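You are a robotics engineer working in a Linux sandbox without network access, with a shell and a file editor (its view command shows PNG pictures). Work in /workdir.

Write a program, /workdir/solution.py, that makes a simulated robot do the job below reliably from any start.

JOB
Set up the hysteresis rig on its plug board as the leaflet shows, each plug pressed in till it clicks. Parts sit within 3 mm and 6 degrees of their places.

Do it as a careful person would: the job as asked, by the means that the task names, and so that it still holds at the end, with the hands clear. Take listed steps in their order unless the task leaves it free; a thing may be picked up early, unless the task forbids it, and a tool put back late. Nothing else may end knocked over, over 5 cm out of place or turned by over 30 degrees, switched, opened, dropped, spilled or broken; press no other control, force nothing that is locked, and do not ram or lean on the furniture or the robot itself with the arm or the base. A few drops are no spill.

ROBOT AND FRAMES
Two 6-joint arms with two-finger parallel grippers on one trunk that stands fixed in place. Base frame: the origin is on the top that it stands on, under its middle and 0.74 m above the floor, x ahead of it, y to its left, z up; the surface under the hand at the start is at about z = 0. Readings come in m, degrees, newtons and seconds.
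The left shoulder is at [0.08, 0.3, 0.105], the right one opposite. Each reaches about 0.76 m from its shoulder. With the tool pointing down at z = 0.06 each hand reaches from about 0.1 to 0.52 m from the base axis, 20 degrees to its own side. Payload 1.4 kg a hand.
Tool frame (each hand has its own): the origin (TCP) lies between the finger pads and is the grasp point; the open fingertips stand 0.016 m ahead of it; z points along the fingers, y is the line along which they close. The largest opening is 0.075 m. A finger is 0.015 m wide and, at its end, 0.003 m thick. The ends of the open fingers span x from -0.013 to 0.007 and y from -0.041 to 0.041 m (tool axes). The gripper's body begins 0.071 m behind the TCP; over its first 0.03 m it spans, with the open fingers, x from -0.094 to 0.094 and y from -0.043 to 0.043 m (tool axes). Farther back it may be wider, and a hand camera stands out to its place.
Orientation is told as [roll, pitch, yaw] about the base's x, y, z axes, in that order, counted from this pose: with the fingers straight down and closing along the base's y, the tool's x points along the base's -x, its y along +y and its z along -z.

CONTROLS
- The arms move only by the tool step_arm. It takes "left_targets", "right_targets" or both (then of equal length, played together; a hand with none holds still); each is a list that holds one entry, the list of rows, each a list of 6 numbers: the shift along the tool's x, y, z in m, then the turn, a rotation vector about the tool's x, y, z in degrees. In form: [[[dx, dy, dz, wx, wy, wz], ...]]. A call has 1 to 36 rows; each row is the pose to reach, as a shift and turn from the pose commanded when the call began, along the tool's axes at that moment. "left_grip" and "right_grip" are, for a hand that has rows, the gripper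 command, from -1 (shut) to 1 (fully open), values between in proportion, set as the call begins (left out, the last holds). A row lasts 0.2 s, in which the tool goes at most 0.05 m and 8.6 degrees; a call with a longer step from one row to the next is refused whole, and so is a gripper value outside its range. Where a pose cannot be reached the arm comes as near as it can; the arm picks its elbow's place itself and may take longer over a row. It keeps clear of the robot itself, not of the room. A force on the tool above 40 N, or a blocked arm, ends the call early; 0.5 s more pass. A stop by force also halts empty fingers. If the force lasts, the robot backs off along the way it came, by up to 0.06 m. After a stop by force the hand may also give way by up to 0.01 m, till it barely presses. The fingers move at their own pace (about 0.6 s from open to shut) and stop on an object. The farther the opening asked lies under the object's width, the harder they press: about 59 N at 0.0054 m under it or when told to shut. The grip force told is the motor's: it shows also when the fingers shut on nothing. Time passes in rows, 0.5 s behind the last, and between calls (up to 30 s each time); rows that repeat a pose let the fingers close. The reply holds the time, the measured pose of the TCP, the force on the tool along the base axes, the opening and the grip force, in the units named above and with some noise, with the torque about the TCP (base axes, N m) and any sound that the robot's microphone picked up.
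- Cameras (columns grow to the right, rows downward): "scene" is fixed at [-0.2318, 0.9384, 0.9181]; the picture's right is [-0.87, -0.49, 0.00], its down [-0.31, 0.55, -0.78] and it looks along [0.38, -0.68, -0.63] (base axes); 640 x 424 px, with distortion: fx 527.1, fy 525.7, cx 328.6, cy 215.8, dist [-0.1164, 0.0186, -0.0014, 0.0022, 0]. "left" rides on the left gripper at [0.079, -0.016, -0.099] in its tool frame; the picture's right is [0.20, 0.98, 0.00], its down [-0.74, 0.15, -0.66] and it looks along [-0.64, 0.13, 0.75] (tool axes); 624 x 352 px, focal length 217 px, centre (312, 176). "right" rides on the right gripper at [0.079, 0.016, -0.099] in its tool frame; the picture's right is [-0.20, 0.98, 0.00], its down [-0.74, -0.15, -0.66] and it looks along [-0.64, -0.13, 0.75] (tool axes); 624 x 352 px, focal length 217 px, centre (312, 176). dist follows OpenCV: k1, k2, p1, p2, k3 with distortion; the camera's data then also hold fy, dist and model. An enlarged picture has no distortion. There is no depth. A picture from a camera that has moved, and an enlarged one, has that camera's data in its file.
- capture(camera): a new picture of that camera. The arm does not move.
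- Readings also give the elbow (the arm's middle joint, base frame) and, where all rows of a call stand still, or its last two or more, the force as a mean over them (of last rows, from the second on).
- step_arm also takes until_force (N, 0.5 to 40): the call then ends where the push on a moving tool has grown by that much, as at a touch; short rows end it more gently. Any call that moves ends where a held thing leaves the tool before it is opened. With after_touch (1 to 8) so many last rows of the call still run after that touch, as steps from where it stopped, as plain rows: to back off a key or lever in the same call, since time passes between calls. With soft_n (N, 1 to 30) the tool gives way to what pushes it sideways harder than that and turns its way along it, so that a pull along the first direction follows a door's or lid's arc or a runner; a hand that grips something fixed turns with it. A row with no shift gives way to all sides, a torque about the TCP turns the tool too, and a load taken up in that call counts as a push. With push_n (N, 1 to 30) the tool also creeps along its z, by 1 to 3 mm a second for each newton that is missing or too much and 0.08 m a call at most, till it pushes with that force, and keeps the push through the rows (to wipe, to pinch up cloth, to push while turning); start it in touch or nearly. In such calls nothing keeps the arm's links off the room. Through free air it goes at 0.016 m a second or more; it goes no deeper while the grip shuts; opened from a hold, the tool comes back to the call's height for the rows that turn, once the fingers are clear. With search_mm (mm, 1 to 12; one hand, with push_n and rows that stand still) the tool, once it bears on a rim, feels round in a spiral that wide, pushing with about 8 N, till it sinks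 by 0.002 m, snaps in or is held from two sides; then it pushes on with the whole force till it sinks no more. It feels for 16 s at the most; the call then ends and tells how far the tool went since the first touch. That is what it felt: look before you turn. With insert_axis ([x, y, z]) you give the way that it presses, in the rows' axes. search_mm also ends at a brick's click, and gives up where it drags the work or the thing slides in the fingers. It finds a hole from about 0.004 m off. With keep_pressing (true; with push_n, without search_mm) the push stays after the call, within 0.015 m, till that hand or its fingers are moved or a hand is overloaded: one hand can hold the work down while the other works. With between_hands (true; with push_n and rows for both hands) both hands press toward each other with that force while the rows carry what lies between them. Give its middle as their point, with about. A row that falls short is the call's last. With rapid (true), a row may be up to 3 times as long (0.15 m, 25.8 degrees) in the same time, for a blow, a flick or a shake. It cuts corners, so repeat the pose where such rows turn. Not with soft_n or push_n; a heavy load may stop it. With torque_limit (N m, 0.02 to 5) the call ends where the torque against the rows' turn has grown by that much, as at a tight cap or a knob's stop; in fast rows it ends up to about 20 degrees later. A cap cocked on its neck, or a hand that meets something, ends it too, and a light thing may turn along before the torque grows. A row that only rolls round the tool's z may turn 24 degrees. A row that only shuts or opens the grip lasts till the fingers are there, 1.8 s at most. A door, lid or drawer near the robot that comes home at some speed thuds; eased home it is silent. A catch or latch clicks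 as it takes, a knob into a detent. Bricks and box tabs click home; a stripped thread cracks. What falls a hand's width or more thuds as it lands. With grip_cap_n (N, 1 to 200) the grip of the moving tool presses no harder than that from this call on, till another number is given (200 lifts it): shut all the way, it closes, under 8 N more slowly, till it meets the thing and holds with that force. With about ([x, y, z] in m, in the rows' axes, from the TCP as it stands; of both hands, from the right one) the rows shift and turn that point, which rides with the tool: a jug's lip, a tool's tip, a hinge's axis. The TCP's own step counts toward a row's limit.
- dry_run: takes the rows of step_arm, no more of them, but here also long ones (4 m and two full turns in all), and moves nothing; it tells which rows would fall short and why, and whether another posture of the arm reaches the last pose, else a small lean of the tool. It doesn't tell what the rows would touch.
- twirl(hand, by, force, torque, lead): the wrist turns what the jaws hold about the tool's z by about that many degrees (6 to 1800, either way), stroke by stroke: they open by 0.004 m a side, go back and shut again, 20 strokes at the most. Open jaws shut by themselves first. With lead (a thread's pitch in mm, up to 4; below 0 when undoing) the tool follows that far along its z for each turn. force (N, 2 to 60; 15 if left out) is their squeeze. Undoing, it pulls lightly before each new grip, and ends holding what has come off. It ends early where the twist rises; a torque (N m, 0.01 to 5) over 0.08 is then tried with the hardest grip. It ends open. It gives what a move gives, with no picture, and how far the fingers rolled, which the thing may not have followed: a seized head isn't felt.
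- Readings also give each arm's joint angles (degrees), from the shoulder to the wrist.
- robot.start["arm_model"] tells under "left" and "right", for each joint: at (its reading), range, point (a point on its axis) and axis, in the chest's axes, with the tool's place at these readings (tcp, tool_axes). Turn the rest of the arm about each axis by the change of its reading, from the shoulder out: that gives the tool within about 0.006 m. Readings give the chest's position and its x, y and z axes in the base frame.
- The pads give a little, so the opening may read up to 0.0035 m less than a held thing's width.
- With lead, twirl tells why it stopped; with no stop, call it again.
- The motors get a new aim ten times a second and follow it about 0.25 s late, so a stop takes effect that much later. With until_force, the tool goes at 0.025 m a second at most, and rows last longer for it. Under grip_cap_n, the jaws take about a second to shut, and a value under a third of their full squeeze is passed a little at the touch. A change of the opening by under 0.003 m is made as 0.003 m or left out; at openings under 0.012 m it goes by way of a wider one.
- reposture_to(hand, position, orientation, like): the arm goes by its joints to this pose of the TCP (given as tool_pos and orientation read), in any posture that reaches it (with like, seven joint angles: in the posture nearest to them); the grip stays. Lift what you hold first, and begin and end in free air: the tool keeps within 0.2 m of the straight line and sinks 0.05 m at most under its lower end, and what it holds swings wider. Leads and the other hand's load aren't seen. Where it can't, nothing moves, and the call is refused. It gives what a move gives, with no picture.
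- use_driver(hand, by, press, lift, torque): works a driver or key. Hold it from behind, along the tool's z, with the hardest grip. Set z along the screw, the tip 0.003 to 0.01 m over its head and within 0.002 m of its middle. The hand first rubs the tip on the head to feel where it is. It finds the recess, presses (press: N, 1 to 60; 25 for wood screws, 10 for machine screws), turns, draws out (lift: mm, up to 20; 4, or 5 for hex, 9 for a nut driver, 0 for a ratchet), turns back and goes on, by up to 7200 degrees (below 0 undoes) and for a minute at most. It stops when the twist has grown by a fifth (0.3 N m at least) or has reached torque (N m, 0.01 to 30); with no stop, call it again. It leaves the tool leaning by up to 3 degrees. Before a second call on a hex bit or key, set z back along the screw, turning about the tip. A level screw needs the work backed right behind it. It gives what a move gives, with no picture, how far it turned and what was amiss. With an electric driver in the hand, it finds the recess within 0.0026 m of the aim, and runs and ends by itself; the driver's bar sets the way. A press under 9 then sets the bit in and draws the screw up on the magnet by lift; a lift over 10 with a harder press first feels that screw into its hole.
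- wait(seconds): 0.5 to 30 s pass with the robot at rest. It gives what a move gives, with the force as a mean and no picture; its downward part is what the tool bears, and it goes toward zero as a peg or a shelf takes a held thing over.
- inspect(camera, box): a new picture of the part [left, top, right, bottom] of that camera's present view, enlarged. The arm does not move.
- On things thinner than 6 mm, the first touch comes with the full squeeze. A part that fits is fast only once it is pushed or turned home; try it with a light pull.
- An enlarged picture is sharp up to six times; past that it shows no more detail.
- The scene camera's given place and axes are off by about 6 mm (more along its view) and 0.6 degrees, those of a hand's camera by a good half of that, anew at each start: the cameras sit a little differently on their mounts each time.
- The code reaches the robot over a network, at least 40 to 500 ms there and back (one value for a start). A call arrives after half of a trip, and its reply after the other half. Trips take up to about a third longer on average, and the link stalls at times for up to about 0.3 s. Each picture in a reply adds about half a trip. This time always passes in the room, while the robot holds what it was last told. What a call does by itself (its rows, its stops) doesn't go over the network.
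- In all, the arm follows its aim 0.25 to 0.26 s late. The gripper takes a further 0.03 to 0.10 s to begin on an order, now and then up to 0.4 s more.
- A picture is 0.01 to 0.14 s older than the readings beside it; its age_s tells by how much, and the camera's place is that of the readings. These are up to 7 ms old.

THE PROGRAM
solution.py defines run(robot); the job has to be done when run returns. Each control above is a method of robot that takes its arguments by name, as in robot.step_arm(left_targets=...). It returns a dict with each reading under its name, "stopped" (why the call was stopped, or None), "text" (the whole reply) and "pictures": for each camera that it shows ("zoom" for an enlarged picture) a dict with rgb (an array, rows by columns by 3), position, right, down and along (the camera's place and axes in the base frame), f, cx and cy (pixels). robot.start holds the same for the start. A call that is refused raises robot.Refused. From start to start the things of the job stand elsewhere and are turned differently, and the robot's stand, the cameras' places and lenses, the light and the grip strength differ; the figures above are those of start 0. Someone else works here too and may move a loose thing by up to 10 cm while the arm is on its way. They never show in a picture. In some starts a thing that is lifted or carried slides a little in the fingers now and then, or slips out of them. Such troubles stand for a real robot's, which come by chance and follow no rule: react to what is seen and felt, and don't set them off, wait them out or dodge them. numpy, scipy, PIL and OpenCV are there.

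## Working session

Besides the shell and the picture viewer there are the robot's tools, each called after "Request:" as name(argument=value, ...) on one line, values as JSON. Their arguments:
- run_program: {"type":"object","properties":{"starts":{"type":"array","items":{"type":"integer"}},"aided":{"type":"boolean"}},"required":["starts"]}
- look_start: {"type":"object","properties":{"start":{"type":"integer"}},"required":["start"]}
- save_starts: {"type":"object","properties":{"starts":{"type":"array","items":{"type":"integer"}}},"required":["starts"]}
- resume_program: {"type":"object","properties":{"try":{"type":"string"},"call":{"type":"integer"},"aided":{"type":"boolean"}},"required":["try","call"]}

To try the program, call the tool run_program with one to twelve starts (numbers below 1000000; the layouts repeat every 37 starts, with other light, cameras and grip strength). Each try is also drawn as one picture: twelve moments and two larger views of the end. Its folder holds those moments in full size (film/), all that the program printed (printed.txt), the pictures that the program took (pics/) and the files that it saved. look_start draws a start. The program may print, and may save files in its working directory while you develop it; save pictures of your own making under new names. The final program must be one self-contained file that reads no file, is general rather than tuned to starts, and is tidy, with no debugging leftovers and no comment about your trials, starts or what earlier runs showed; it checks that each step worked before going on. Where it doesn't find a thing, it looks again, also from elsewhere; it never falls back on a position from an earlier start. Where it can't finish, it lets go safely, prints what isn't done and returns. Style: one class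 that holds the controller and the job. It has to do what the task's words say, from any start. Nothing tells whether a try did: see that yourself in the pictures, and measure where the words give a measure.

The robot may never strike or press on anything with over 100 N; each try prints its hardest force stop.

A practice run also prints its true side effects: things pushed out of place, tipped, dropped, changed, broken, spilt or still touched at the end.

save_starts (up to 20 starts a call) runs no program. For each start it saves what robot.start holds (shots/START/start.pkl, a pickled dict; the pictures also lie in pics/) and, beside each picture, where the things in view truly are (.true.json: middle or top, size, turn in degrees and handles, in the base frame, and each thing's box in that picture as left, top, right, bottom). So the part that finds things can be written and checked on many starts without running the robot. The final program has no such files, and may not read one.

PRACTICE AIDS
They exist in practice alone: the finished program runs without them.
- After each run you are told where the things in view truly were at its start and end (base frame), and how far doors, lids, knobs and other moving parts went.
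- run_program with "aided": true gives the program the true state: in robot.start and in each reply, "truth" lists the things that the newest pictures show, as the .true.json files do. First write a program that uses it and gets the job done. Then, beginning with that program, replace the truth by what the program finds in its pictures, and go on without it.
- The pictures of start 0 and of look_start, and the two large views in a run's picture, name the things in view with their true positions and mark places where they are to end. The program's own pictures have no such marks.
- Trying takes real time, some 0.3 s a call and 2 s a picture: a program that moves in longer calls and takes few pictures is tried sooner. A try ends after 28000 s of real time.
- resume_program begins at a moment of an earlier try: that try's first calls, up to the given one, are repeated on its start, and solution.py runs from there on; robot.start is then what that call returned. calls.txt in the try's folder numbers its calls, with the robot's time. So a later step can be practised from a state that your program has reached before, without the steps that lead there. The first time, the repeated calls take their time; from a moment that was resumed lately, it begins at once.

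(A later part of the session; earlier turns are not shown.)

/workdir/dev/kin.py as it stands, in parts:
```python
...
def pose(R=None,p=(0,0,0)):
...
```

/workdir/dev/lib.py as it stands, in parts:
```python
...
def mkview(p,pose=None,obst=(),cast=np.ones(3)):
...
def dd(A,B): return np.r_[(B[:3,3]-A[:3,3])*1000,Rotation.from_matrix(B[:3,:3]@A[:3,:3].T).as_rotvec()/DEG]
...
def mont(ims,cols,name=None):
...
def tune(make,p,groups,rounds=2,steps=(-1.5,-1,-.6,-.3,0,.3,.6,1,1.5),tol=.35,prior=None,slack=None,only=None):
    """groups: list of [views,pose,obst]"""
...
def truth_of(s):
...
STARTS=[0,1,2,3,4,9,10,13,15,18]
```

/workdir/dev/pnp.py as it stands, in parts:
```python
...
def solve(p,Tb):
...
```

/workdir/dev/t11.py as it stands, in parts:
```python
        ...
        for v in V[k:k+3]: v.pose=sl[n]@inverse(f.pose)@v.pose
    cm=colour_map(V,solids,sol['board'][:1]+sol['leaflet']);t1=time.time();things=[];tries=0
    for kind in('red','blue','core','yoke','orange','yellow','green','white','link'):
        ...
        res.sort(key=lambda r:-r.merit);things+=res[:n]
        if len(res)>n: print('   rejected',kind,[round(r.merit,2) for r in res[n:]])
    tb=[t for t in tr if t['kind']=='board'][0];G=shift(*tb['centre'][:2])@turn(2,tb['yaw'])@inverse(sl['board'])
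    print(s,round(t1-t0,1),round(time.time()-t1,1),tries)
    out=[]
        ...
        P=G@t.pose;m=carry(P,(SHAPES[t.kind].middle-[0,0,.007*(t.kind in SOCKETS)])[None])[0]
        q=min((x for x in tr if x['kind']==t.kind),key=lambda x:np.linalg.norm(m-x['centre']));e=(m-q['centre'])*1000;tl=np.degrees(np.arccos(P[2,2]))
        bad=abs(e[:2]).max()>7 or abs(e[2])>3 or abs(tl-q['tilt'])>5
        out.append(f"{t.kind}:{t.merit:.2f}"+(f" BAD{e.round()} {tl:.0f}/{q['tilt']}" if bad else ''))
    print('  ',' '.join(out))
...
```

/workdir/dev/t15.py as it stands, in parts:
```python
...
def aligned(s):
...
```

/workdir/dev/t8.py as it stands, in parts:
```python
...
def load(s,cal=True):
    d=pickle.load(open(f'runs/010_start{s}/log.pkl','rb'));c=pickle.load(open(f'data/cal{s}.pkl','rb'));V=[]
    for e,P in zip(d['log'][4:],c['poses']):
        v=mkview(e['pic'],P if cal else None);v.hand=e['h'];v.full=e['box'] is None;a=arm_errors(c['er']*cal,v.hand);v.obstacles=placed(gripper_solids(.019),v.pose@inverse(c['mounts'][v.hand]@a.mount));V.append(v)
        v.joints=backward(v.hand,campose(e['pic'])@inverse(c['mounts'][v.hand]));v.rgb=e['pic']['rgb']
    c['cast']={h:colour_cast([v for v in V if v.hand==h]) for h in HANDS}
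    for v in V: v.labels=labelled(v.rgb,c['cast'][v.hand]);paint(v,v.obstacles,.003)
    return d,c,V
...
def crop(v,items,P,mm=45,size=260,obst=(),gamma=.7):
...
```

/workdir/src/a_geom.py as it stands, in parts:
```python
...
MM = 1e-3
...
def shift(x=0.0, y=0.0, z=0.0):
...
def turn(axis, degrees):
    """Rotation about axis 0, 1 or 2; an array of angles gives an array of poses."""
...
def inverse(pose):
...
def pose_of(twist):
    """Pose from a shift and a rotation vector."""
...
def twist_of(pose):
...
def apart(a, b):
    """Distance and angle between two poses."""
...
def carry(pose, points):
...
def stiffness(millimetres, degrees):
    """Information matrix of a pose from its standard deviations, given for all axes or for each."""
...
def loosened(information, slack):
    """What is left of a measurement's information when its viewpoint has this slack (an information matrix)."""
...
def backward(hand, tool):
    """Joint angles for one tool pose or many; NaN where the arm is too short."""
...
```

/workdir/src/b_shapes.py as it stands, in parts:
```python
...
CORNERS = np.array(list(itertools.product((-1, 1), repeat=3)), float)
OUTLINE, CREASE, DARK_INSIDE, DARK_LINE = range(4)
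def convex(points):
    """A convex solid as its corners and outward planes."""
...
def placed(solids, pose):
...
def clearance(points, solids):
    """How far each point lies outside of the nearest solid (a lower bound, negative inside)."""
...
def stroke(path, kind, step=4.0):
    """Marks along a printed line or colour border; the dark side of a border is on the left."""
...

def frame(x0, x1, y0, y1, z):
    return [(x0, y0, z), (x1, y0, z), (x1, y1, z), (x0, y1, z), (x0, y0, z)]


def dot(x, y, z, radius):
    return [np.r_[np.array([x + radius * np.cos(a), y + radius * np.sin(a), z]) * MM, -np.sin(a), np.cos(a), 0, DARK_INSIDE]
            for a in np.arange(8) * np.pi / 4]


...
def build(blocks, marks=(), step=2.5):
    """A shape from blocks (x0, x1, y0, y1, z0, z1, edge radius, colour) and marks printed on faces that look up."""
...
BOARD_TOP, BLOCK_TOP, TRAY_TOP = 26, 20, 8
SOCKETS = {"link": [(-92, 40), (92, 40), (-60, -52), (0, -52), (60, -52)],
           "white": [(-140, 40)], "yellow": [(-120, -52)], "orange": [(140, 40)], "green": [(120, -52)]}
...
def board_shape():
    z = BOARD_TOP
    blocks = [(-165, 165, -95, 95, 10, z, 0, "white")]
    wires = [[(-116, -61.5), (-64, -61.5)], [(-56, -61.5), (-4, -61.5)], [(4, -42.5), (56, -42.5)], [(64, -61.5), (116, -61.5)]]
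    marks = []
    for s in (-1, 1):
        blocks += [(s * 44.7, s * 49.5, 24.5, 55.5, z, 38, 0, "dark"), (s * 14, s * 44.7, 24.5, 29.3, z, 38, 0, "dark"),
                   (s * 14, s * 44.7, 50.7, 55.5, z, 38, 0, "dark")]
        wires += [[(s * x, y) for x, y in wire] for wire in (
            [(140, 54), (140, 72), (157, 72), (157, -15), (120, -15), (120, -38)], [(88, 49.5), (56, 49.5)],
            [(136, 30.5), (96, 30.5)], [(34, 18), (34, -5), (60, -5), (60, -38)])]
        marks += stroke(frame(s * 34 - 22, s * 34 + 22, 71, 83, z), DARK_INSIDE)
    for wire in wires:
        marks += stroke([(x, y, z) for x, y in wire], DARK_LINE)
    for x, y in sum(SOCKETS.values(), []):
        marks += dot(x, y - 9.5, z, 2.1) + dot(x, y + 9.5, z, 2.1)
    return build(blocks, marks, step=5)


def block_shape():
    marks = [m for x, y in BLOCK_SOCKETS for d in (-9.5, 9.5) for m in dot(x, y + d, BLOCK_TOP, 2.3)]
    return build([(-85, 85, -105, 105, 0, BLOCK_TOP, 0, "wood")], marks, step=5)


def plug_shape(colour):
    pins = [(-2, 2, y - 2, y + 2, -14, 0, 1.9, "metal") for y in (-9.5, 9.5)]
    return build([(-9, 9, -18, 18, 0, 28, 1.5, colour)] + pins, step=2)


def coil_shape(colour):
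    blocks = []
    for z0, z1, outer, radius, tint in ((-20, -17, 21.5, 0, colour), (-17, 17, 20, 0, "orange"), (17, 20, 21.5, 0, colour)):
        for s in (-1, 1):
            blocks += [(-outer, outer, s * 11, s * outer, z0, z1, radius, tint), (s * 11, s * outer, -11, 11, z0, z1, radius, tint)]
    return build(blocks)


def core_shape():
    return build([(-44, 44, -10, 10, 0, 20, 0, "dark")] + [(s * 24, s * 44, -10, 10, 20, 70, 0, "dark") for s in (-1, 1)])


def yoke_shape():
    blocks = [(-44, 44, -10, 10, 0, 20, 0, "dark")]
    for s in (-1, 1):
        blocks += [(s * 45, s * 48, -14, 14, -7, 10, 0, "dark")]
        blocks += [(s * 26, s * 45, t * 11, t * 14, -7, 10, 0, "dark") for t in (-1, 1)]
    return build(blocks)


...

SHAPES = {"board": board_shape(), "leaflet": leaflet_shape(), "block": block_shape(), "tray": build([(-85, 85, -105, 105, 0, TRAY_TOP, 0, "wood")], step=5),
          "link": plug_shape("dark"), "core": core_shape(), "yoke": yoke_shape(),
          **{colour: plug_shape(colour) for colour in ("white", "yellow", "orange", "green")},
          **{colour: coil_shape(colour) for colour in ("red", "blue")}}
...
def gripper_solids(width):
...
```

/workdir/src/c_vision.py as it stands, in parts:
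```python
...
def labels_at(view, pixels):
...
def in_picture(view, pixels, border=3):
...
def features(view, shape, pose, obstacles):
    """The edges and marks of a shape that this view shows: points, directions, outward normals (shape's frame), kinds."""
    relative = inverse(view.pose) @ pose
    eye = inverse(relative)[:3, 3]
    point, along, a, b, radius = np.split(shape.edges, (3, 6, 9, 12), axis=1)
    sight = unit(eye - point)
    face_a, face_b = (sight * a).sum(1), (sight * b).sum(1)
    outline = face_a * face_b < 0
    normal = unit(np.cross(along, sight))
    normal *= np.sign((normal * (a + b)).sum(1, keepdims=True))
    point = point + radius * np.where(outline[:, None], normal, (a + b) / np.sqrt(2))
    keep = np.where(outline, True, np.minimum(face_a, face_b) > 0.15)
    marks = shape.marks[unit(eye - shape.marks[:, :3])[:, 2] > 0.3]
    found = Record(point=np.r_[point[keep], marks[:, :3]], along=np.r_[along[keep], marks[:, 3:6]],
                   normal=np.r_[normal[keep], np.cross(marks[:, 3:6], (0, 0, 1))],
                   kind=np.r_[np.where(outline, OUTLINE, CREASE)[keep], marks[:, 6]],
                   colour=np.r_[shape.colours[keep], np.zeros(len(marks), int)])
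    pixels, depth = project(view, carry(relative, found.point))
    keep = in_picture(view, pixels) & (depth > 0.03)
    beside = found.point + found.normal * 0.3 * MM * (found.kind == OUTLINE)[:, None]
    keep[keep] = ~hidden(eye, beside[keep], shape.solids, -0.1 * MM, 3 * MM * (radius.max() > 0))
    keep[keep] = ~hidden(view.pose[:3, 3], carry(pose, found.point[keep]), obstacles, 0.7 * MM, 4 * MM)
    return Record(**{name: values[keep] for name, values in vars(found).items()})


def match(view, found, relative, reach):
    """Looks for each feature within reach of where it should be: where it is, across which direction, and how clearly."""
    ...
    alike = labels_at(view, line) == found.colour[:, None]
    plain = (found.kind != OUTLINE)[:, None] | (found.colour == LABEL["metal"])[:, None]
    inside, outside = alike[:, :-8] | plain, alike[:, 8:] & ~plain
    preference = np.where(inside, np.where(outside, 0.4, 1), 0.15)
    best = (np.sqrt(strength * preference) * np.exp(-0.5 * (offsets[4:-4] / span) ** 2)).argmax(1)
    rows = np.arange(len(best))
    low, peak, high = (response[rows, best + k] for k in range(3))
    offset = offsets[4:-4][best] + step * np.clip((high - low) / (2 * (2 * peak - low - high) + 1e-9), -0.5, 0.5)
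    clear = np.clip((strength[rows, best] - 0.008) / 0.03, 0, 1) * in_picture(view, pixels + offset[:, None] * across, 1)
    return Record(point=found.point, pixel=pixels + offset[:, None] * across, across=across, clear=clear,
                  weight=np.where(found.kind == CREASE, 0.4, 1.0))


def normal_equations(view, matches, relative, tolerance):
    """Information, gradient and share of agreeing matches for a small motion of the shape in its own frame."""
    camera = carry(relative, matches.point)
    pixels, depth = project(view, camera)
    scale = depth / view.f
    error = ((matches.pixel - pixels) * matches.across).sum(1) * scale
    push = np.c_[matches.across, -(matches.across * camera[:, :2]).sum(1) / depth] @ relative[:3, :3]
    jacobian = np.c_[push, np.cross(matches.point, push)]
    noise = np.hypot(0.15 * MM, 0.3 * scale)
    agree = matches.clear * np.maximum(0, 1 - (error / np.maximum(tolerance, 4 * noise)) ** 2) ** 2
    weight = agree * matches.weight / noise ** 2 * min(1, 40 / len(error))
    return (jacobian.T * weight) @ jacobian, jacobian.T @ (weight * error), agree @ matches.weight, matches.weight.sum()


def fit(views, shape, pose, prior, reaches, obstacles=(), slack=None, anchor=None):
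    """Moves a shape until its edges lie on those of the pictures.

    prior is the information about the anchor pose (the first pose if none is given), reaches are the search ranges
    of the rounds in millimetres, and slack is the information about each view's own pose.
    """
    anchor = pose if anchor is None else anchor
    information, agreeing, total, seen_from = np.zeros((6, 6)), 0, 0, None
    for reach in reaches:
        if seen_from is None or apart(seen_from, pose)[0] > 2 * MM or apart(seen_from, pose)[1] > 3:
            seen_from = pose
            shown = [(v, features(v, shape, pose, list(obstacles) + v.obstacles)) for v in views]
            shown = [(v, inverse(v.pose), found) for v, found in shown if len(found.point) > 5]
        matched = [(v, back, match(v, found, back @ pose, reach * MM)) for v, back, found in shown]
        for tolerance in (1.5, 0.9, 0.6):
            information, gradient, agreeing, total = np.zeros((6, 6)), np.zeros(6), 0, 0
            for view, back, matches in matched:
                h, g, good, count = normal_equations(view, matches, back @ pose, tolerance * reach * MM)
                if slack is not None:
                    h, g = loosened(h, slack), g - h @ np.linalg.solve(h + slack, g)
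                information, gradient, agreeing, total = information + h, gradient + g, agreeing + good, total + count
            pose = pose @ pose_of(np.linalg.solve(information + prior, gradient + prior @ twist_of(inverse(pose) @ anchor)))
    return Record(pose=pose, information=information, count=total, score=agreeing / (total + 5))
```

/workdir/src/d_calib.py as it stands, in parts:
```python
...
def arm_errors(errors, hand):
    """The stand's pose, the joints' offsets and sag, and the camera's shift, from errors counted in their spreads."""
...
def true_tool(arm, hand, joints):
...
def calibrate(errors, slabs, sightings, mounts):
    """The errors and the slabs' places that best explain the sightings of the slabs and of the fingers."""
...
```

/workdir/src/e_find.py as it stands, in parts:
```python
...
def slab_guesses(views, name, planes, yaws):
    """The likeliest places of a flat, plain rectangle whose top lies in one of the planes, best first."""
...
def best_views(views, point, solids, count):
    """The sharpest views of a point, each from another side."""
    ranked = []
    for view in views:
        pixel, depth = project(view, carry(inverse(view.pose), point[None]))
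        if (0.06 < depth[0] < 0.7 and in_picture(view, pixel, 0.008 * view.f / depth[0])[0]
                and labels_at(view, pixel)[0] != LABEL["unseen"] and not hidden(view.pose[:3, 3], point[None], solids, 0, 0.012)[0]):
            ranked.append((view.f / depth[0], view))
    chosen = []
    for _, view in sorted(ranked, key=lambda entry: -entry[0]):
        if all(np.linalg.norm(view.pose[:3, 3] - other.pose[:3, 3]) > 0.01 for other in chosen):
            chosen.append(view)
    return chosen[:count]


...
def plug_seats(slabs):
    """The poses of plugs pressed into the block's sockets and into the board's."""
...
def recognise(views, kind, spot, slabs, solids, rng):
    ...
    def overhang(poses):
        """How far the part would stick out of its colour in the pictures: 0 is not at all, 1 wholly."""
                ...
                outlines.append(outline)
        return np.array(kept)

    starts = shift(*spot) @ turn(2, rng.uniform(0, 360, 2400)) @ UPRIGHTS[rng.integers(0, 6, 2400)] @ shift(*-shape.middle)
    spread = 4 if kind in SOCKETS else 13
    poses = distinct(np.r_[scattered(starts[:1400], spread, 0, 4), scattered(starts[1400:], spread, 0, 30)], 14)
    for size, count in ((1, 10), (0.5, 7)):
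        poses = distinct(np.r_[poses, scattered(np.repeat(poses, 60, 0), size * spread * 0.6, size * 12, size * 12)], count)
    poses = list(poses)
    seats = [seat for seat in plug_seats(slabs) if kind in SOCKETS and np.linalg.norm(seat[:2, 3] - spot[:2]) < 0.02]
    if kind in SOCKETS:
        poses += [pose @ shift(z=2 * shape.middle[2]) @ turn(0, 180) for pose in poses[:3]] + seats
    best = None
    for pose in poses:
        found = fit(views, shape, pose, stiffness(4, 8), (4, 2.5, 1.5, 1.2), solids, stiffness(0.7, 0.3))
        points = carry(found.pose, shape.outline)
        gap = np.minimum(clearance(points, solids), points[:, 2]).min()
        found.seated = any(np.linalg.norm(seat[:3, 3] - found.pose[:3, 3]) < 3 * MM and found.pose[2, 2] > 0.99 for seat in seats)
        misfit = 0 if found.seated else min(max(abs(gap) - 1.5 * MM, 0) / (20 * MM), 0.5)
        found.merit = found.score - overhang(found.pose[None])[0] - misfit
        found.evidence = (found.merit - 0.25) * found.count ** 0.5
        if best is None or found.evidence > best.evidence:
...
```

```bash
cd /workdir; python - <<'EOF'
s=open('src/c_vision.py').read()
old=s[s.index("    clear = np.clip((strength[rows, best]"):s.index("def normal_equations")]
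new='''    pixels = pixels + offset[:, None] * across
    around = (labels_at(view, pixels + 30 * outward) == found.colour) & (labels_at(view, pixels - 80 * outward) == found.colour)
    fitting = np.where(found.kind >= DARK_INSIDE, 0.1 + 0.9 * around, 0.4 + 0.6 * inside[rows, best])
    clear = np.clip((strength[rows, best] - 0.008) / 0.03, 0, 1) * in_picture(view, pixels, 1) * fitting
    return Record(point=found.point, pixel=pixels, across=across, clear=clear, weight=np.where(found.kind == CREASE, 0.4, 1.0))


'''
s=s.replace(old,new).replace("np.zeros(len(marks), int)])","np.full(len(marks), shape.colours[0])])")
open('src/c_vision.py','w').write(s)
b=open('src/b_shapes.py').read()
b=b.replace("        marks += stroke(frame(s * 34 - 22, s * 34 + 22, 71, 83, z), DARK_INSIDE)\n","")
b=b.replace(b[b.index("def frame("):b.index("def dot(")],"")
b=b.replace('0, BLOCK_TOP, 0, "wood")','0, BLOCK_TOP, 1, "wood")')
open('src/b_shapes.py','w').write(b)
EOF
cat > dev/t16.py <<'EOF'
__name__='x';exec(open('/workdir/dev/t15.py').read())
G={}
def nominal(t,g):
    k=t['kind'];sh=SHAPES[k];return g@shift(*t['centre'])@turn(2,t['yaw'])@shift(*-(sh.middle-[0,0,.007*(k in SOCKETS)]))
for s in (0,2,3,10,18,13):
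    W,sl,tr,g=aligned(s)
    for n in('block','tray'):
        if n in sl: sl[n]=fit(W,SHAPES[n],sl[n],stiffness([20,20,.01],[.001,.001,5]),(4,2,1)).pose
    parts=[t for t in tr if t['kind'] not in('board','block','tray','leaflet')]
    ob=[convex((g@np.r_[t['centre'],1])[:3]+CORNERS*([.04,.04,.03] if t['kind'] in('core','yoke') else [.025,.025,.025] if t['kind'] in('red','blue') else [.018,.018,.024])) for t in parts]
    solids=sum((placed(SHAPES[n].solids,sl[n]) for n in sl),[])
    if 'tray' in sl: G.setdefault('tray',[]).append([best_views(W,sl['tray'][:3,3]+[0,0,.01],[],6),sl['tray'],ob])
    for i,t in enumerate(parts):
        if t['tilt']: continue
        k=t['kind'];P=nominal(t,g);o=solids+ob[:i]+ob[i+1:]
        if k in SOCKETS: P=min(plug_seats(sl),key=lambda q:np.linalg.norm(q[:3,3]-P[:3,3]))
        w=best_views(W,carry(P,SHAPES[k].middle[None])[0],solids,5)
        if len(w)>2: G.setdefault('coil' if k in('red','blue') else k,[]).append([w,P,o,k])
pl=stiffness([3,3,.01],[.001,.001,3])
for r in (0,2,3,3.9): print(r,end=' ');tune(lambda h:build([(-85,85,-105,105,0,h,r,'wood')],step=5),dict(h=8),G['tray'],rounds=1,prior=pl,tol=.5)
for k in SOCKETS:
    print(k,len(G[k]),end=' ');tune(lambda w,l,h,r,z:build([(-w,w,-l,l,z-2,h,r,k)],step=2),dict(w=9,l=18,h=28,r=1.5,z=2),G[k][:5],rounds=2,prior=stiffness([.5,.5,.01],[.001,.001,1]),tol=.5)
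def coil(o,w,i,f,r):
    B=[]
    for z0,z1,outer,radius,tint in((-20,f-20,o,r,'red'),(f-20,20-f,w,0,'orange'),(20-f,20,o,r,'red')):
        for s in(-1,1): B+=[(-outer,outer,s*i,s*outer,z0,z1,radius,tint),(s*i,s*outer,-i,i,z0,z1,radius,tint)]
    return build(B)
tune(coil,dict(o=21.5,w=20,i=11,f=3,r=0),[g for g in G['coil'] if g[3]=='red'],rounds=2,prior=pl,tol=.5)
tune(lambda a,t,h,i,b:build([(-a,a,-t,t,0,b,0,'dark')]+[(s*i,s*a,-t,t,b,h,0,'dark') for s in(-1,1)]),dict(a=44,t=10,h=70,i=24,b=20),G['core'],rounds=2,prior=pl,tol=.5)
def yoke(a,t,z0,gi,go,ti,to,c,z1):
    B=[(-a,a,-t,t,z0-7,20,0,'dark')]
    for s in(-1,1): B+=[(s*gi,s*go,-to,to,-7,z1,0,'dark')]+[(s*c,s*gi,u*ti,u*to,-7,z1,0,'dark') for u in(-1,1)]
    return build(B)
tune(yoke,dict(a=44,t=10,z0=7,gi=45,go=48,ti=11,to=14,c=26,z1=10),G['yoke'],rounds=2,prior=pl,tol=.5)
EOF
time python dev/t16.py
```

```text
0 {'h': 6.5} 0.596
2 {'h': 7.4} 0.715
3 {'h': 7.7} 0.722
3.9 {'h': 8} 0.664
link 19 Traceback (most recent call last):
  File "/workdir/dev/t16.py", line 22, in <module>
    print(k,len(G[k]),end=' ');tune(lambda w,l,h,r,z:build([(-w,w,-l,l,z-2,h,r,k)],step=2),dict(w=9,l=18,h=28,r=1.5,z=2),G[k][:5],rounds=2,prior=stiffness([.5,.5,.01],[.001,.001,1]),tol=.5)
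                               ~~~~^^^^^^^^^^^^^^^^^^^^^^^^^^^^^^^^^^^^^^^^^^^^^^^^^^^^^^^^^^^^^^^^^^^^^^^^^^^^^^^^^^^^^^^^^^^^^^^^^^^^^^^^^^^^^^^^^^^^^^^^^^^^^^^^^^^^^^^^^^^^^^^^^^^^^^^^^^
  File "<string>", line 44, in tune
  File "/workdir/dev/t16.py", line 22, in <lambda>
    print(k,len(G[k]),end=' ');tune(lambda w,l,h,r,z:build([(-w,w,-l,l,z-2,h,r,k)],step=2),dict(w=9,l=18,h=28,r=1.5,z=2),G[k][:5],rounds=2,prior=stiffness([.5,.5,.01],[.001,.001,1]),tol=.5)
                                                     ~~~~~^^^^^^^^^^^^^^^^^^^^^^^^^^^^^^^^
  File "/workdir/src/b_shapes.py", line 105, in build
    colours.append(LABEL[block[7]])
                   ~~~~~^^^^^^^^^^
KeyError: 'link'

real	0m19.131s
user	0m17.494s
sys	0m1.071s
```

```bash
cd /workdir; sed -i 's/0, TRAY_TOP, 0, "wood")/0, TRAY_TOP, 2.8, "wood")/' src/b_shapes.py; sed -i "s/z-2,h,r,k)/z-2,h,r,k.replace('link','dark'))/; /^for r in (0,2,3/d" dev/t16.py; time python dev/t16.py
```

```text
link 19 {'w': 8.7, 'l': 17.7, 'h': 27.4, 'r': 1.5, 'z': 2.3} 0.545
{'w': 8.7, 'l': 17.7, 'h': 27.4, 'r': 1.5, 'z': 2.3} 0.548
white 4 {'w': 9, 'l': 18, 'h': 27, 'r': 1.5, 'z': 1.7} 0.56
{'w': 9, 'l': 18, 'h': 26.7, 'r': 1.5, 'z': 1.7} 0.555
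yellow 5 {'w': 8.7, 'l': 17.7, 'h': 27, 'r': 0.9, 'z': 2.3} 0.638
{'w': 8.7, 'l': 17.7, 'h': 27, 'r': 0.9, 'z': 2.3} 0.642
orange 4 {'w': 8.7, 'l': 17.7, 'h': 27, 'r': 1.2, 'z': 2} 0.631
{'w': 8.7, 'l': 17.7, 'h': 26.7, 'r': 1.2, 'z': 2} 0.657
green 2 {'w': 8.7, 'l': 17.7, 'h': 27, 'r': 1.5, 'z': 2} 0.624
{'w': 8.7, 'l': 17.7, 'h': 26.7, 'r': 1.5, 'z': 2} 0.613
{'o': 21.5, 'w': 21.5, 'i': 10.4, 'f': 3.3, 'r': 0.3} 0.482
{'o': 21.5, 'w': 21.5, 'i': 10.4, 'f': 4.8, 'r': 0.3} 0.496
{'a': 43.4, 't': 9.7, 'h': 69, 'i': 24.3, 'b': 19} 0.68
{'a': 43.7, 't': 9.7, 'h': 69, 'i': 24.3, 'b': 19} 0.714
{'a': 44.3, 't': 9, 'z0': 7, 'gi': 45.6, 'go': 48, 'ti': 10.4, 'to': 12.5, 'c': 26.3, 'z1': 10.6} 0.475
{'a': 44.6, 't': 9, 'z0': 7, 'gi': 44.6, 'go': 48, 'ti': 10.7, 'to': 12.2, 'c': 26.3, 'z1': 10.9} 0.498
real	0m53.494s
user	0m51.626s
sys	0m0.858s
```

```bash
cd /workdir; cat > dev/t17.py <<'EOF'
exec(open('/workdir/dev/lib.py').read())
exec(open('/workdir/dev/t8.py').read())
L=pickle.load(open('runs/008_start3/log.pkl','rb'))[15:];tr={t['kind']:t for t in truth_of(3)}
def coil(o,w,i,f,r,rw,h=20):
    B=[]
    for z0,z1,outer,radius,tint in((-h,f-h,o,r,'red'),(f-h,h-f,w,rw,'orange'),(h-f,h,o,r,'red')):
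        for s in(-1,1): B+=[(-outer,outer,s*i,s*outer,z0,z1,radius,tint),(s*i,s*outer,-i,i,z0,z1,radius,tint)]
    return build(B)
def yoke(a,t,z0,gi,go,ti,to,c,z1,zb,r):
    B=[(-a,a,-t,t,z0-7,20,0.3,'dark')]
    for s in(-1,1): B+=[(s*gi,s*go,-to,to,-zb,z1,r,'dark')]+[(s*c,s*gi,u*ti,u*to,-zb,z1,r,'dark') for u in(-1,1)]
    return build(B)
core=lambda a,t,h,i,b,r:build([(-a,a,-t,t,0,b,r,'dark')]+[(s*i,s*a,-t,t,b,h,r,'dark') for s in(-1,1)])
ims=[]
for j,(k,mk,p,only) in enumerate((('core',core,dict(a=44,t=10,h=70,i=24,b=20,r=.3),'thibr'),('red',coil,dict(o=21.5,w=20.5,i=10.6,f=3,r=0,rw=0,h=20),['w','i','f','h']),('yoke',yoke,dict(a=44,t=10,z0=7,gi=45,go=48,ti=11,to=14,c=26,z1=10,zb=7,r=.5),['a','t','z0','gi','ti','to','c','z1','zb','r']))):
    t=tr[k];sh=mk(**p);P=shift(*t['centre'])@turn(2,t['yaw'])@shift(*-sh.middle);G=[]
    for e in L[3*j:3*j+3]:
        v=mkview(e['pic'],cast=np.array([1.05,1,.93]));v.obstacles=placed(gripper_solids(.075),e['T'])
        F=[fit([v],sh,shift(dx,dy,0)@P,stiffness(12,3),(8,5,3,2,1,.7)) for dx in(-.012,0,.012) for dy in(-.012,0,.012)];G.append([[v],max(F,key=lambda f:f.score).pose,[]])
    p=tune(mk,p,G,rounds=3,only=only,tol=.25,steps=(-1,-.6,-.4,-.2,0,.2,.4,.6,1))
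    ims+=[crop(g[0][0],[(mk(**p),g[1])],carry(g[1],sh.middle[None])[0],55 if j!=1 else 35,520,gamma=.6) for g in G]
mont(ims,3,'a')
EOF
time python dev/t17.py | awk 'NR%3==0'
```

```text
{'a': 44, 't': 9.8, 'h': 70.2, 'i': 24.2, 'b': 19.6, 'r': 0.1} 0.799
{'o': 21.5, 'w': 20.3, 'i': 10.6, 'f': 3.6, 'r': 0, 'rw': 0, 'h': 20} 0.588
{'a': 43.8, 't': 9.8, 'z0': 7, 'gi': 43.2, 'go': 48, 'ti': 9.4, 'to': 14, 'c': 26, 'z1': 11.6, 'zb': 7, 'r': 0.7} 0.654
real	0m16.469s
user	0m15.712s
sys	0m0.184s
```

View /workdir/viz/a.png

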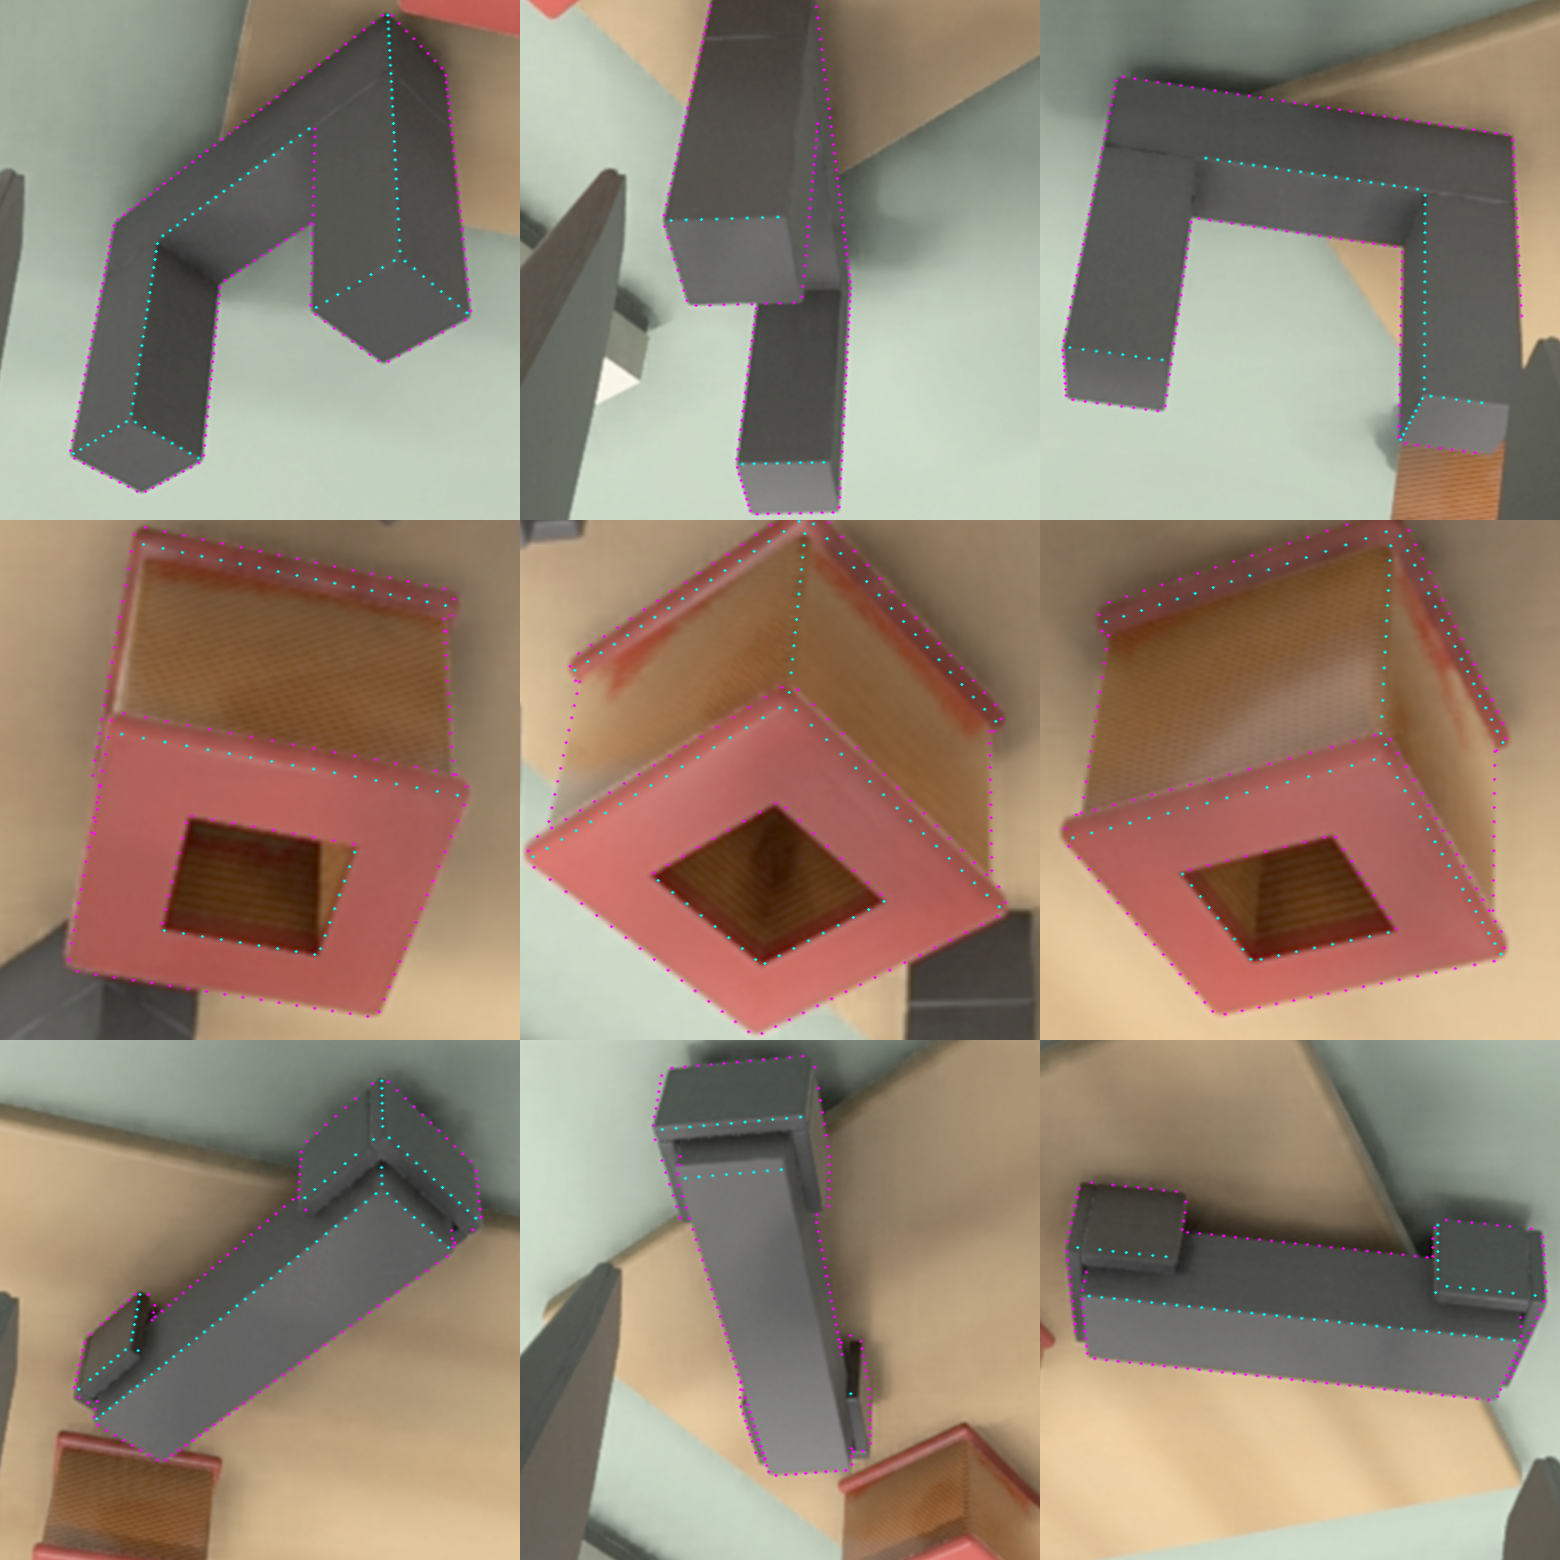

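```bash
cd /workdir; python - <<'EOF'
b=open('src/b_shapes.py').read()
b=b.replace('''((-20, -17, 21.5, 0, colour), (-17, 17, 20, 0, "orange"), (17, 20, 21.5, 0, colour))''','''((-20, -16.6, 21.5, colour), (-16.6, 16.6, 20.3, "orange"), (16.6, 20, 21.5, colour))''')
b=b.replace("for z0, z1, outer, radius, tint in","for z0, z1, outer, tint in")
b=b.replace("blocks += [(-outer, outer, s * 11, s * outer, z0, z1, radius, tint), (s * 11, s * outer, -11, 11, z0, z1, radius, tint)]","blocks += [(-outer, outer, s * 10.6, s * outer, z0, z1, 0, tint), (s * 10.6, s * outer, -10.6, 10.6, z0, z1, 0, tint)]")
b=b.replace('''(-44, 44, -10, 10, 0, 20, 0, "dark")] + [(s * 24, s * 44, -10, 10, 20, 70, 0, "dark")''','''(-44, 44, -10, 10, 0, 20, 0.4, "dark")] + [(s * 24, s * 44, -10, 10, 20, 70, 0.4, "dark")''')
b=b.replace('''    blocks = [(-44, 44, -10, 10, 0, 20, 0, "dark")]
    for s in (-1, 1):
        blocks += [(s * 45, s * 48, -14, 14, -7, 10, 0, "dark")]
        blocks += [(s * 26, s * 45, t * 11, t * 14, -7, 10, 0, "dark") for t in (-1, 1)]''','''    blocks = [(-44, 44, -10, 10, 0, 20, 0.4, "dark")]
    for s in (-1, 1):
        blocks += [(s * 44, s * 47.8, -13.8, 13.8, -7, 12, 0.7, "dark")]
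        blocks += [(s * 26, s * 44, t * 10, t * 13.8, -7, 12, 0.7, "dark") for t in (-1, 1)]''')
b=b.replace("(-9, 9, -18, 18, 0, 28, 1.5, colour)","(-8.85, 8.85, -17.85, 17.85, 0, 27.5, 1.4, colour)")
open('src/b_shapes.py','w').write(b)
EOF
cat > dev/t18.py <<'EOF'
exec(open('/workdir/dev/t8.py').read())
for s in ([int(a) for a in sys.argv[1:]] or STARTS):
    t0=time.time();d,c,V=load(s,False);F=V[2::3];L=d['log'][4:];mounts=c['mounts'];er=np.zeros(42)
    for v,e in zip(V,L): v.joints=backward(v.hand,e['T'])
    def repose():
        for v in V:
            a=arm_errors(er,v.hand);P=true_tool(a,v.hand,v.joints)@mounts[v.hand]@a.mount;v.obstacles=placed(v.obstacles,P@inverse(v.pose));v.pose=P
    repose()
    def sight(n,P,reaches,pr):
        out=[]
        for k in range(0,54,3):
            f=fit(V[k:k+3] if reaches[0]<10 else V[k+2:k+3],SHAPES[n],P,pr,reaches)
            if f.count>50 and f.score>.4: out.append(Record(hand=V[k].hand,name=n,joints=V[k].joints,seen=inverse(V[k].pose)@f.pose,root=np.linalg.cholesky(loosened(f.information*f.score**4,stiffness(.6,.12))+np.eye(6)).T,score=f.score,k=k,count=f.count))
        return out
    b=slab_guesses(F,'board',[shift(z=.026)],range(0,180,6))[0]
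    R=(25,15,8,4,2,1)
    opts=[(P,sight('board',P,R,stiffness(20,4))) for P in(b,b@turn(2,180))];val=[sum((x.score-.4)*x.count for x in o[1]) for o in opts]
    P,S=opts[int(np.argmax(val))];er,sl,m=calibrate(er,{'board':P},S,mounts);repose();n1=len(S)
    er,sl,m=calibrate(er,sl,sight('board',sl['board'],(12,7,4,2,1),stiffness(10,2)),mounts);repose()
    w=slab_guesses(F,'block',[shift(z=.014)],range(0,180,4))[:2];w.sort(key=lambda p:p[1,3]);sl.update(block=w[0],tray=w[1])
    for R,pr in(((12,7,4,2,1),stiffness(8,1.5)),((5,3,2,1),stiffness(4,.7))):
        S=sum((sight(n,sl[n],R,pr) for n in sl),[]);er,sl,m=calibrate(er,sl,S,mounts);repose()
    E={n:np.array([dd(sl[n],V[x.k].pose@x.seen) for x in S if x.name==n and x.count>150]) for n in sl}
    print(s,np.round(val),n1,len(S),np.median(m).round(1),(m>5).sum(),*[np.abs(E[n][:,:3]).max(1).round(0).astype(int) for n in sl],round(time.time()-t0))
    Lf=slab_guesses(F,'leaflet',[shift(x,0,0)@turn(2,-90)@turn(0,60)@shift(y=.1525) for x in np.arange(.38,.6,.015)],[0])
    sl['leaflet']=fit(F,SHAPES['leaflet'],Lf[0],stiffness(20,2),(20,12,6,3,2)).pose
    pickle.dump(dict(er=er,slabs=sl,poses=[v.pose for v in V],mounts=mounts),open(f'data/cal{s}.pkl','wb'))
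EOF
(python dev/t18.py 0 1 2 3 4 > /tmp/a & python dev/t18.py 9 10 13 15 18 > /tmp/b; wait); cat /tmp/a /tmp/b
```

```text
0 [1844.    0.] 11 36 3.7 7 [4 3 3 3 4 3 3 3 4 3 2 2] [4 2 3 1 3 1 2 2 3] [3 2 1 2 2 1] 8
1 [  31. 1298.] 14 33 3.5 2 [2 2 3 3 1 1 2 2 2 2 3 3] [4 4 2 4 3 2 3 4] [4 3 5 2 2 2 2] 8
2 [   0. 1855.] 11 37 3.8 10 [4 3 3 4 4 3 4 3 4 4 3 2] [3 3 2 3 2 1 1 1 3 3] [1 2 1 2 2 1 3] 7
3 [   4. 1584.] 13 33 3.6 5 [7 1 2 3 2 1 1 3 3 4 3 2 3] [5 3 4 4 4 3 5] [2 2 1 4 1 5] 7
4 [   0. 1328.] 9 34 3.5 7 [7 3 3 3 2 4 2 1 2 3 2] [4 4 3 6 1 2 1 1 2] [3 1 2 2 1 2 2 1] 7
9 [  41. 1676.] 14 37 3.8 10 [7 7 2 3 2 3 2 3 4 4 2 3 4] [4 2 4 4 3 2 1 2 1] [2 3 1 2 2] 8
10 [1609.    0.] 12 34 3.2 9 [5 2 3 3 2 1 9 5 5 5 3 4] [5 3 2 8 3 2 2 1 3] [2 2 2 1 2 0 2 1] 8
13 [   7. 2140.] 12 35 3.5 9 [4 2 2 3 1 1 4 4 4 4 3 4] [5 4 2 2 2 3 1 2] [1 2 1 1 2 2] 8
15 [   0. 1436.] 10 35 3.3 11 [5 3 3 3 2 2 6 4 5 5 2 3] [6 3 1 0 2 1 2 1 0 1] [1 1 1 2 1 1 2] 7
18 [   0. 1747.] 13 35 3.3 9 [7 2 2 2 1 2 4 3 4 2 3] [5 4 4 1 3 0 1 3] [4 2 2 2 3 1 3] 7
```

```bash
cd /workdir; sed -i "s/sl.update(block=w\[0\],tray=w\[1\])/sl.update(block=shift(z=.006)@w[0],tray=shift(z=.006)@w[1])/" dev/t18.py; (python dev/t18.py 0 1 2 3 4 > /tmp/a & python dev/t18.py 9 10 13 15 18 > /tmp/b; wait); cat /tmp/a /tmp/b
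```

```text
0 [1844.    0.] 11 36 1.6 0 [0 1 0 1 0 1 1 1 1 1 0 0] [1 1 3 1 1 2 0 3 1] [1 1 1 1 2 9] 8
1 [  31. 1298.] 14 34 1.9 1 [1 2 1 2 1 1 0 1 1 0 1 1] [2 1 2 1 1 0 1 2] [3 1 1 3 1 1 5] 7
2 [   0. 1855.] 11 38 1.7 1 [0 1 1 1 0 1 1 0 1 0 1 0] [3 2 1 1 0 2 1 0 1 1] [1 2 1 2 1 1 2] 6
3 [   4. 1584.] 13 34 2.0 1 [5 1 2 1 1 0 1 1 0 2 1 1 1] [3 1 1 1 1 1 1 1] [3 0 3 2 2 3] 7
4 [   0. 1328.] 9 36 1.9 2 [4 1 1 1 1 0 1 1 1 1 1] [2 3 4 8 1 1 0 2 0 0] [1 2 1 1 2 1 2 4] 7
9 [  41. 1676.] 14 37 1.9 2 [4 4 1 1 2 1 1 1 1 1 1 2 1] [1 1 2 2 2 0 1 0 1] [1 0 1 1 3] 8
10 [1609.    0.] 12 33 1.6 0 [1 1 1 0 0 1 5 1 0 0 0 0] [1 2 1 1 0 1 0 1] [1 1 0 2 2 1 1 1] 7
13 [   7. 2140.] 12 35 1.7 0 [1 1 2 0 1 0 0 1 0 1 0 1] [1 1 1 0 1 1 1 0] [1 0 1 1 1 2] 7
15 [   0. 1436.] 10 36 2.3 0 [1 1 1 0 1 1 1 1 1 1 0 1] [2 2 1 1 1 1 1 1 1 1] [1 1 1 2 1 2 1] 6
18 [   0. 1747.] 13 34 2.1 0 [4 1 1 1 0 2 1 3 2 2 1] [2 4 5 2 1 1 1 1] [1 1 2 1 1 4] 7
```

```bash
cd /workdir; python - <<'EOF'
s=open('src/c_vision.py').read()
old=s[s.index("    anchor = pose if anchor is None else anchor"):]
new='''    anchor = pose if anchor is None else anchor
    information, agreeing, total, seen_from = np.zeros((6, 6)), 0, 0, None
    tracks = [Record(view=view, back=inverse(view.pose), play=np.zeros(6)) for view in views]
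    for reach in reaches:
        if seen_from is None or apart(seen_from, pose)[0] > 2 * MM or apart(seen_from, pose)[1] > 3:
            seen_from = pose
            for track in tracks:
                track.found = features(track.view, shape, pose, list(obstacles) + track.view.obstacles)
            showing = [track for track in tracks if len(track.found.point) > 5]
        for track in showing:
            track.matches = match(track.view, track.found, track.back @ pose @ pose_of(track.play), reach * MM)
        for tolerance in (1.4, 0.7):
            information, gradient, agreeing, total = np.zeros((6, 6)), np.zeros(6), 0, 0
            for track in showing:
                h, g, good, count = normal_equations(track.view, track.matches, track.back @ pose @ pose_of(track.play),
                                                     tolerance * reach * MM)
                if slack is not None:
                    track.h, track.g = h, g + h @ track.play
                    h, g = loosened(h, slack), track.g - h @ np.linalg.solve(h + slack, track.g)
                information, gradient, agreeing, total = information + h, gradient + g, agreeing + good, total + count
            step = np.linalg.solve(information + prior, gradient + prior @ twist_of(inverse(pose) @ anchor))
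            pose = pose @ pose_of(step)
            for track in showing if slack is not None else ():
                track.play = np.linalg.solve(track.h + slack, track.g - track.h @ step)
    return Record(pose=pose, information=information, count=total, score=agreeing / (total + 5))


'''
s=s.replace(old,new);open('src/c_vision.py','w').write(s)
s=open('src/e_find.py').read()
old=s[s.index("    poses = list(poses)\n"):s.index("        found.evidence =")]
new='''    trials = [(pose, False) for pose in poses]
    if kind in SOCKETS:
        trials += [(pose @ shift(z=2 * shape.middle[2]) @ turn(0, 180), False) for pose in poses[:3]]
        trials += [(seat, True) for seat in plug_seats(slabs) if np.linalg.norm(seat[:2, 3] - spot[:2]) < 0.02]
    best = None
    for pose, seated in trials:
        found = fit(views, shape, pose, stiffness(0.4, 0.7) if seated else stiffness(3, 6), (4, 2.5, 1.5, 1), solids, stiffness(0.5, 0.3))
        points = carry(found.pose, shape.outline)
        gap = np.minimum(clearance(points, solids), points[:, 2]).min()
        misfit = 0 if seated else min(max(abs(gap) - 1.5 * MM, 0) / (20 * MM), 0.5)
        found.seated, found.merit = seated, found.score - overhang(found.pose[None])[0] - misfit
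'''
s=s.replace(old,new).replace("in_picture(view, pixel, 0.008 * view.f / depth[0])","in_picture(view, pixel, 0.012 * view.f / depth[0])")
open('src/e_find.py','w').write(s)
s=open('dev/t11.py').read()
s=s[:s.index("    for k in range(0,54,3):")]+s[s.index("    cm=colour_map"):]
s=s.replace("if len(res)>n: print('   rejected',kind,[round(r.merit,2) for r in res[n:]])","if len(res)>n: rej.append(f'{kind}:{res[n].merit:.2f}')").replace("tries=0","tries=0;rej=[]").replace("t1,1),tries)","t1,1),tries,'rej',*rej)")
s=s.replace("tl=np.degrees(np.arccos(P[2,2]))","tl=np.degrees(np.arccos(abs(P[2,2]) if t.kind in('red','blue') else P[2,2]))").replace("{e.round()}","{e.round().astype(int).tolist()}")
open('dev/t11.py','w').write(s)
EOF
export OMP_NUM_THREADS=1; (python dev/t11.py 0 1 2  > /tmp/a & python dev/t11.py 4 9 15 > /tmp/b; wait); cat /tmp/a /tmp/b
```

```text
0 0.9 21.7 32 rej blue:0.21 core:0.02 yoke:0.05 orange:0.21 yellow:0.16 link:0.34
   red:0.45 blue:0.29 BAD[-2, 1, 2] 85/0 core:0.78 yoke:0.68 orange:0.21 BAD[84, 381, 7] 100/90 yellow:0.69 green:0.58 white:0.62 link:0.63 link:0.49 link:0.47 link:0.41 link:0.37
1 1.0 17.5 24 rej blue:0.12 core:0.02 yoke:-0.08 green:0.10 link:0.18
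   red:0.25 BAD[-2, -2, 4] 20/0 blue:0.56 core:0.67 yoke:0.64 orange:0.55 yellow:0.66 green:0.57 white:0.68 link:0.45 link:0.36 link:0.27 link:0.19 BAD[28, -9, 0] 92/90 link:0.19 BAD[-76, 266, 20] 88/90
2 1.0 16.1 22 rej blue:0.21 core:0.09 white:0.17 link:0.27
   red:0.55 blue:0.61 core:0.81 yoke:0.69 orange:0.75 yellow:0.71 green:0.15 BAD[-13, 3, 10] 87/90 white:0.21 BAD[260, 326, 18] 107/90 link:0.67 link:0.58 link:0.45 link:0.36 link:0.33 BAD[40, 469, 19] 88/90
4 0.9 21.5 33 rej blue:0.23 core:0.04 orange:0.22 yellow:0.14 white:0.07 link:0.21
   red:0.66 blue:0.59 core:0.73 yoke:0.65 orange:0.43 BAD[-75, 480, 6] 82/56 yellow:0.15 BAD[78, -272, 2] 94/90 green:0.61 white:0.43 link:0.50 link:0.46 link:0.39 link:0.28 BAD[-3, -2, 13] 168/4 link:0.21 BAD[261, 144, 6] 37/42
9 0.9 22.2 32 rej blue:0.21 core:0.02 yoke:-0.09 orange:0.15 white:0.10 link:0.36
   red:0.24 BAD[-1, 0, 1] 11/18 blue:0.27 BAD[-13, 134, 6] 68/17 core:0.66 yoke:0.58 orange:0.19 BAD[1, 8, 10] 150/56 yellow:0.53 green:0.51 white:0.31 BAD[246, 449, 16] 27/90 link:0.61 link:0.47 link:0.46 BAD[143, -29, -1] 124/0 link:0.42 link:0.40
15 1.0 25.4 36 rej blue:0.17 core:0.02 yoke:0.08 orange:0.13 yellow:0.17 link:0.17
   red:0.48 blue:0.48 core:0.06 BAD[148, -665, 3] 91/90 yoke:0.26 BAD[3, 1, 0] 89/0 orange:0.45 BAD[-3, -12, 0] 89/90 yellow:0.21 BAD[-91, -80, 15] 32/90 green:0.29 BAD[0, 9, 11] 150/55 white:0.61 link:0.49 link:0.48 link:0.39 link:0.26 link:0.23
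```

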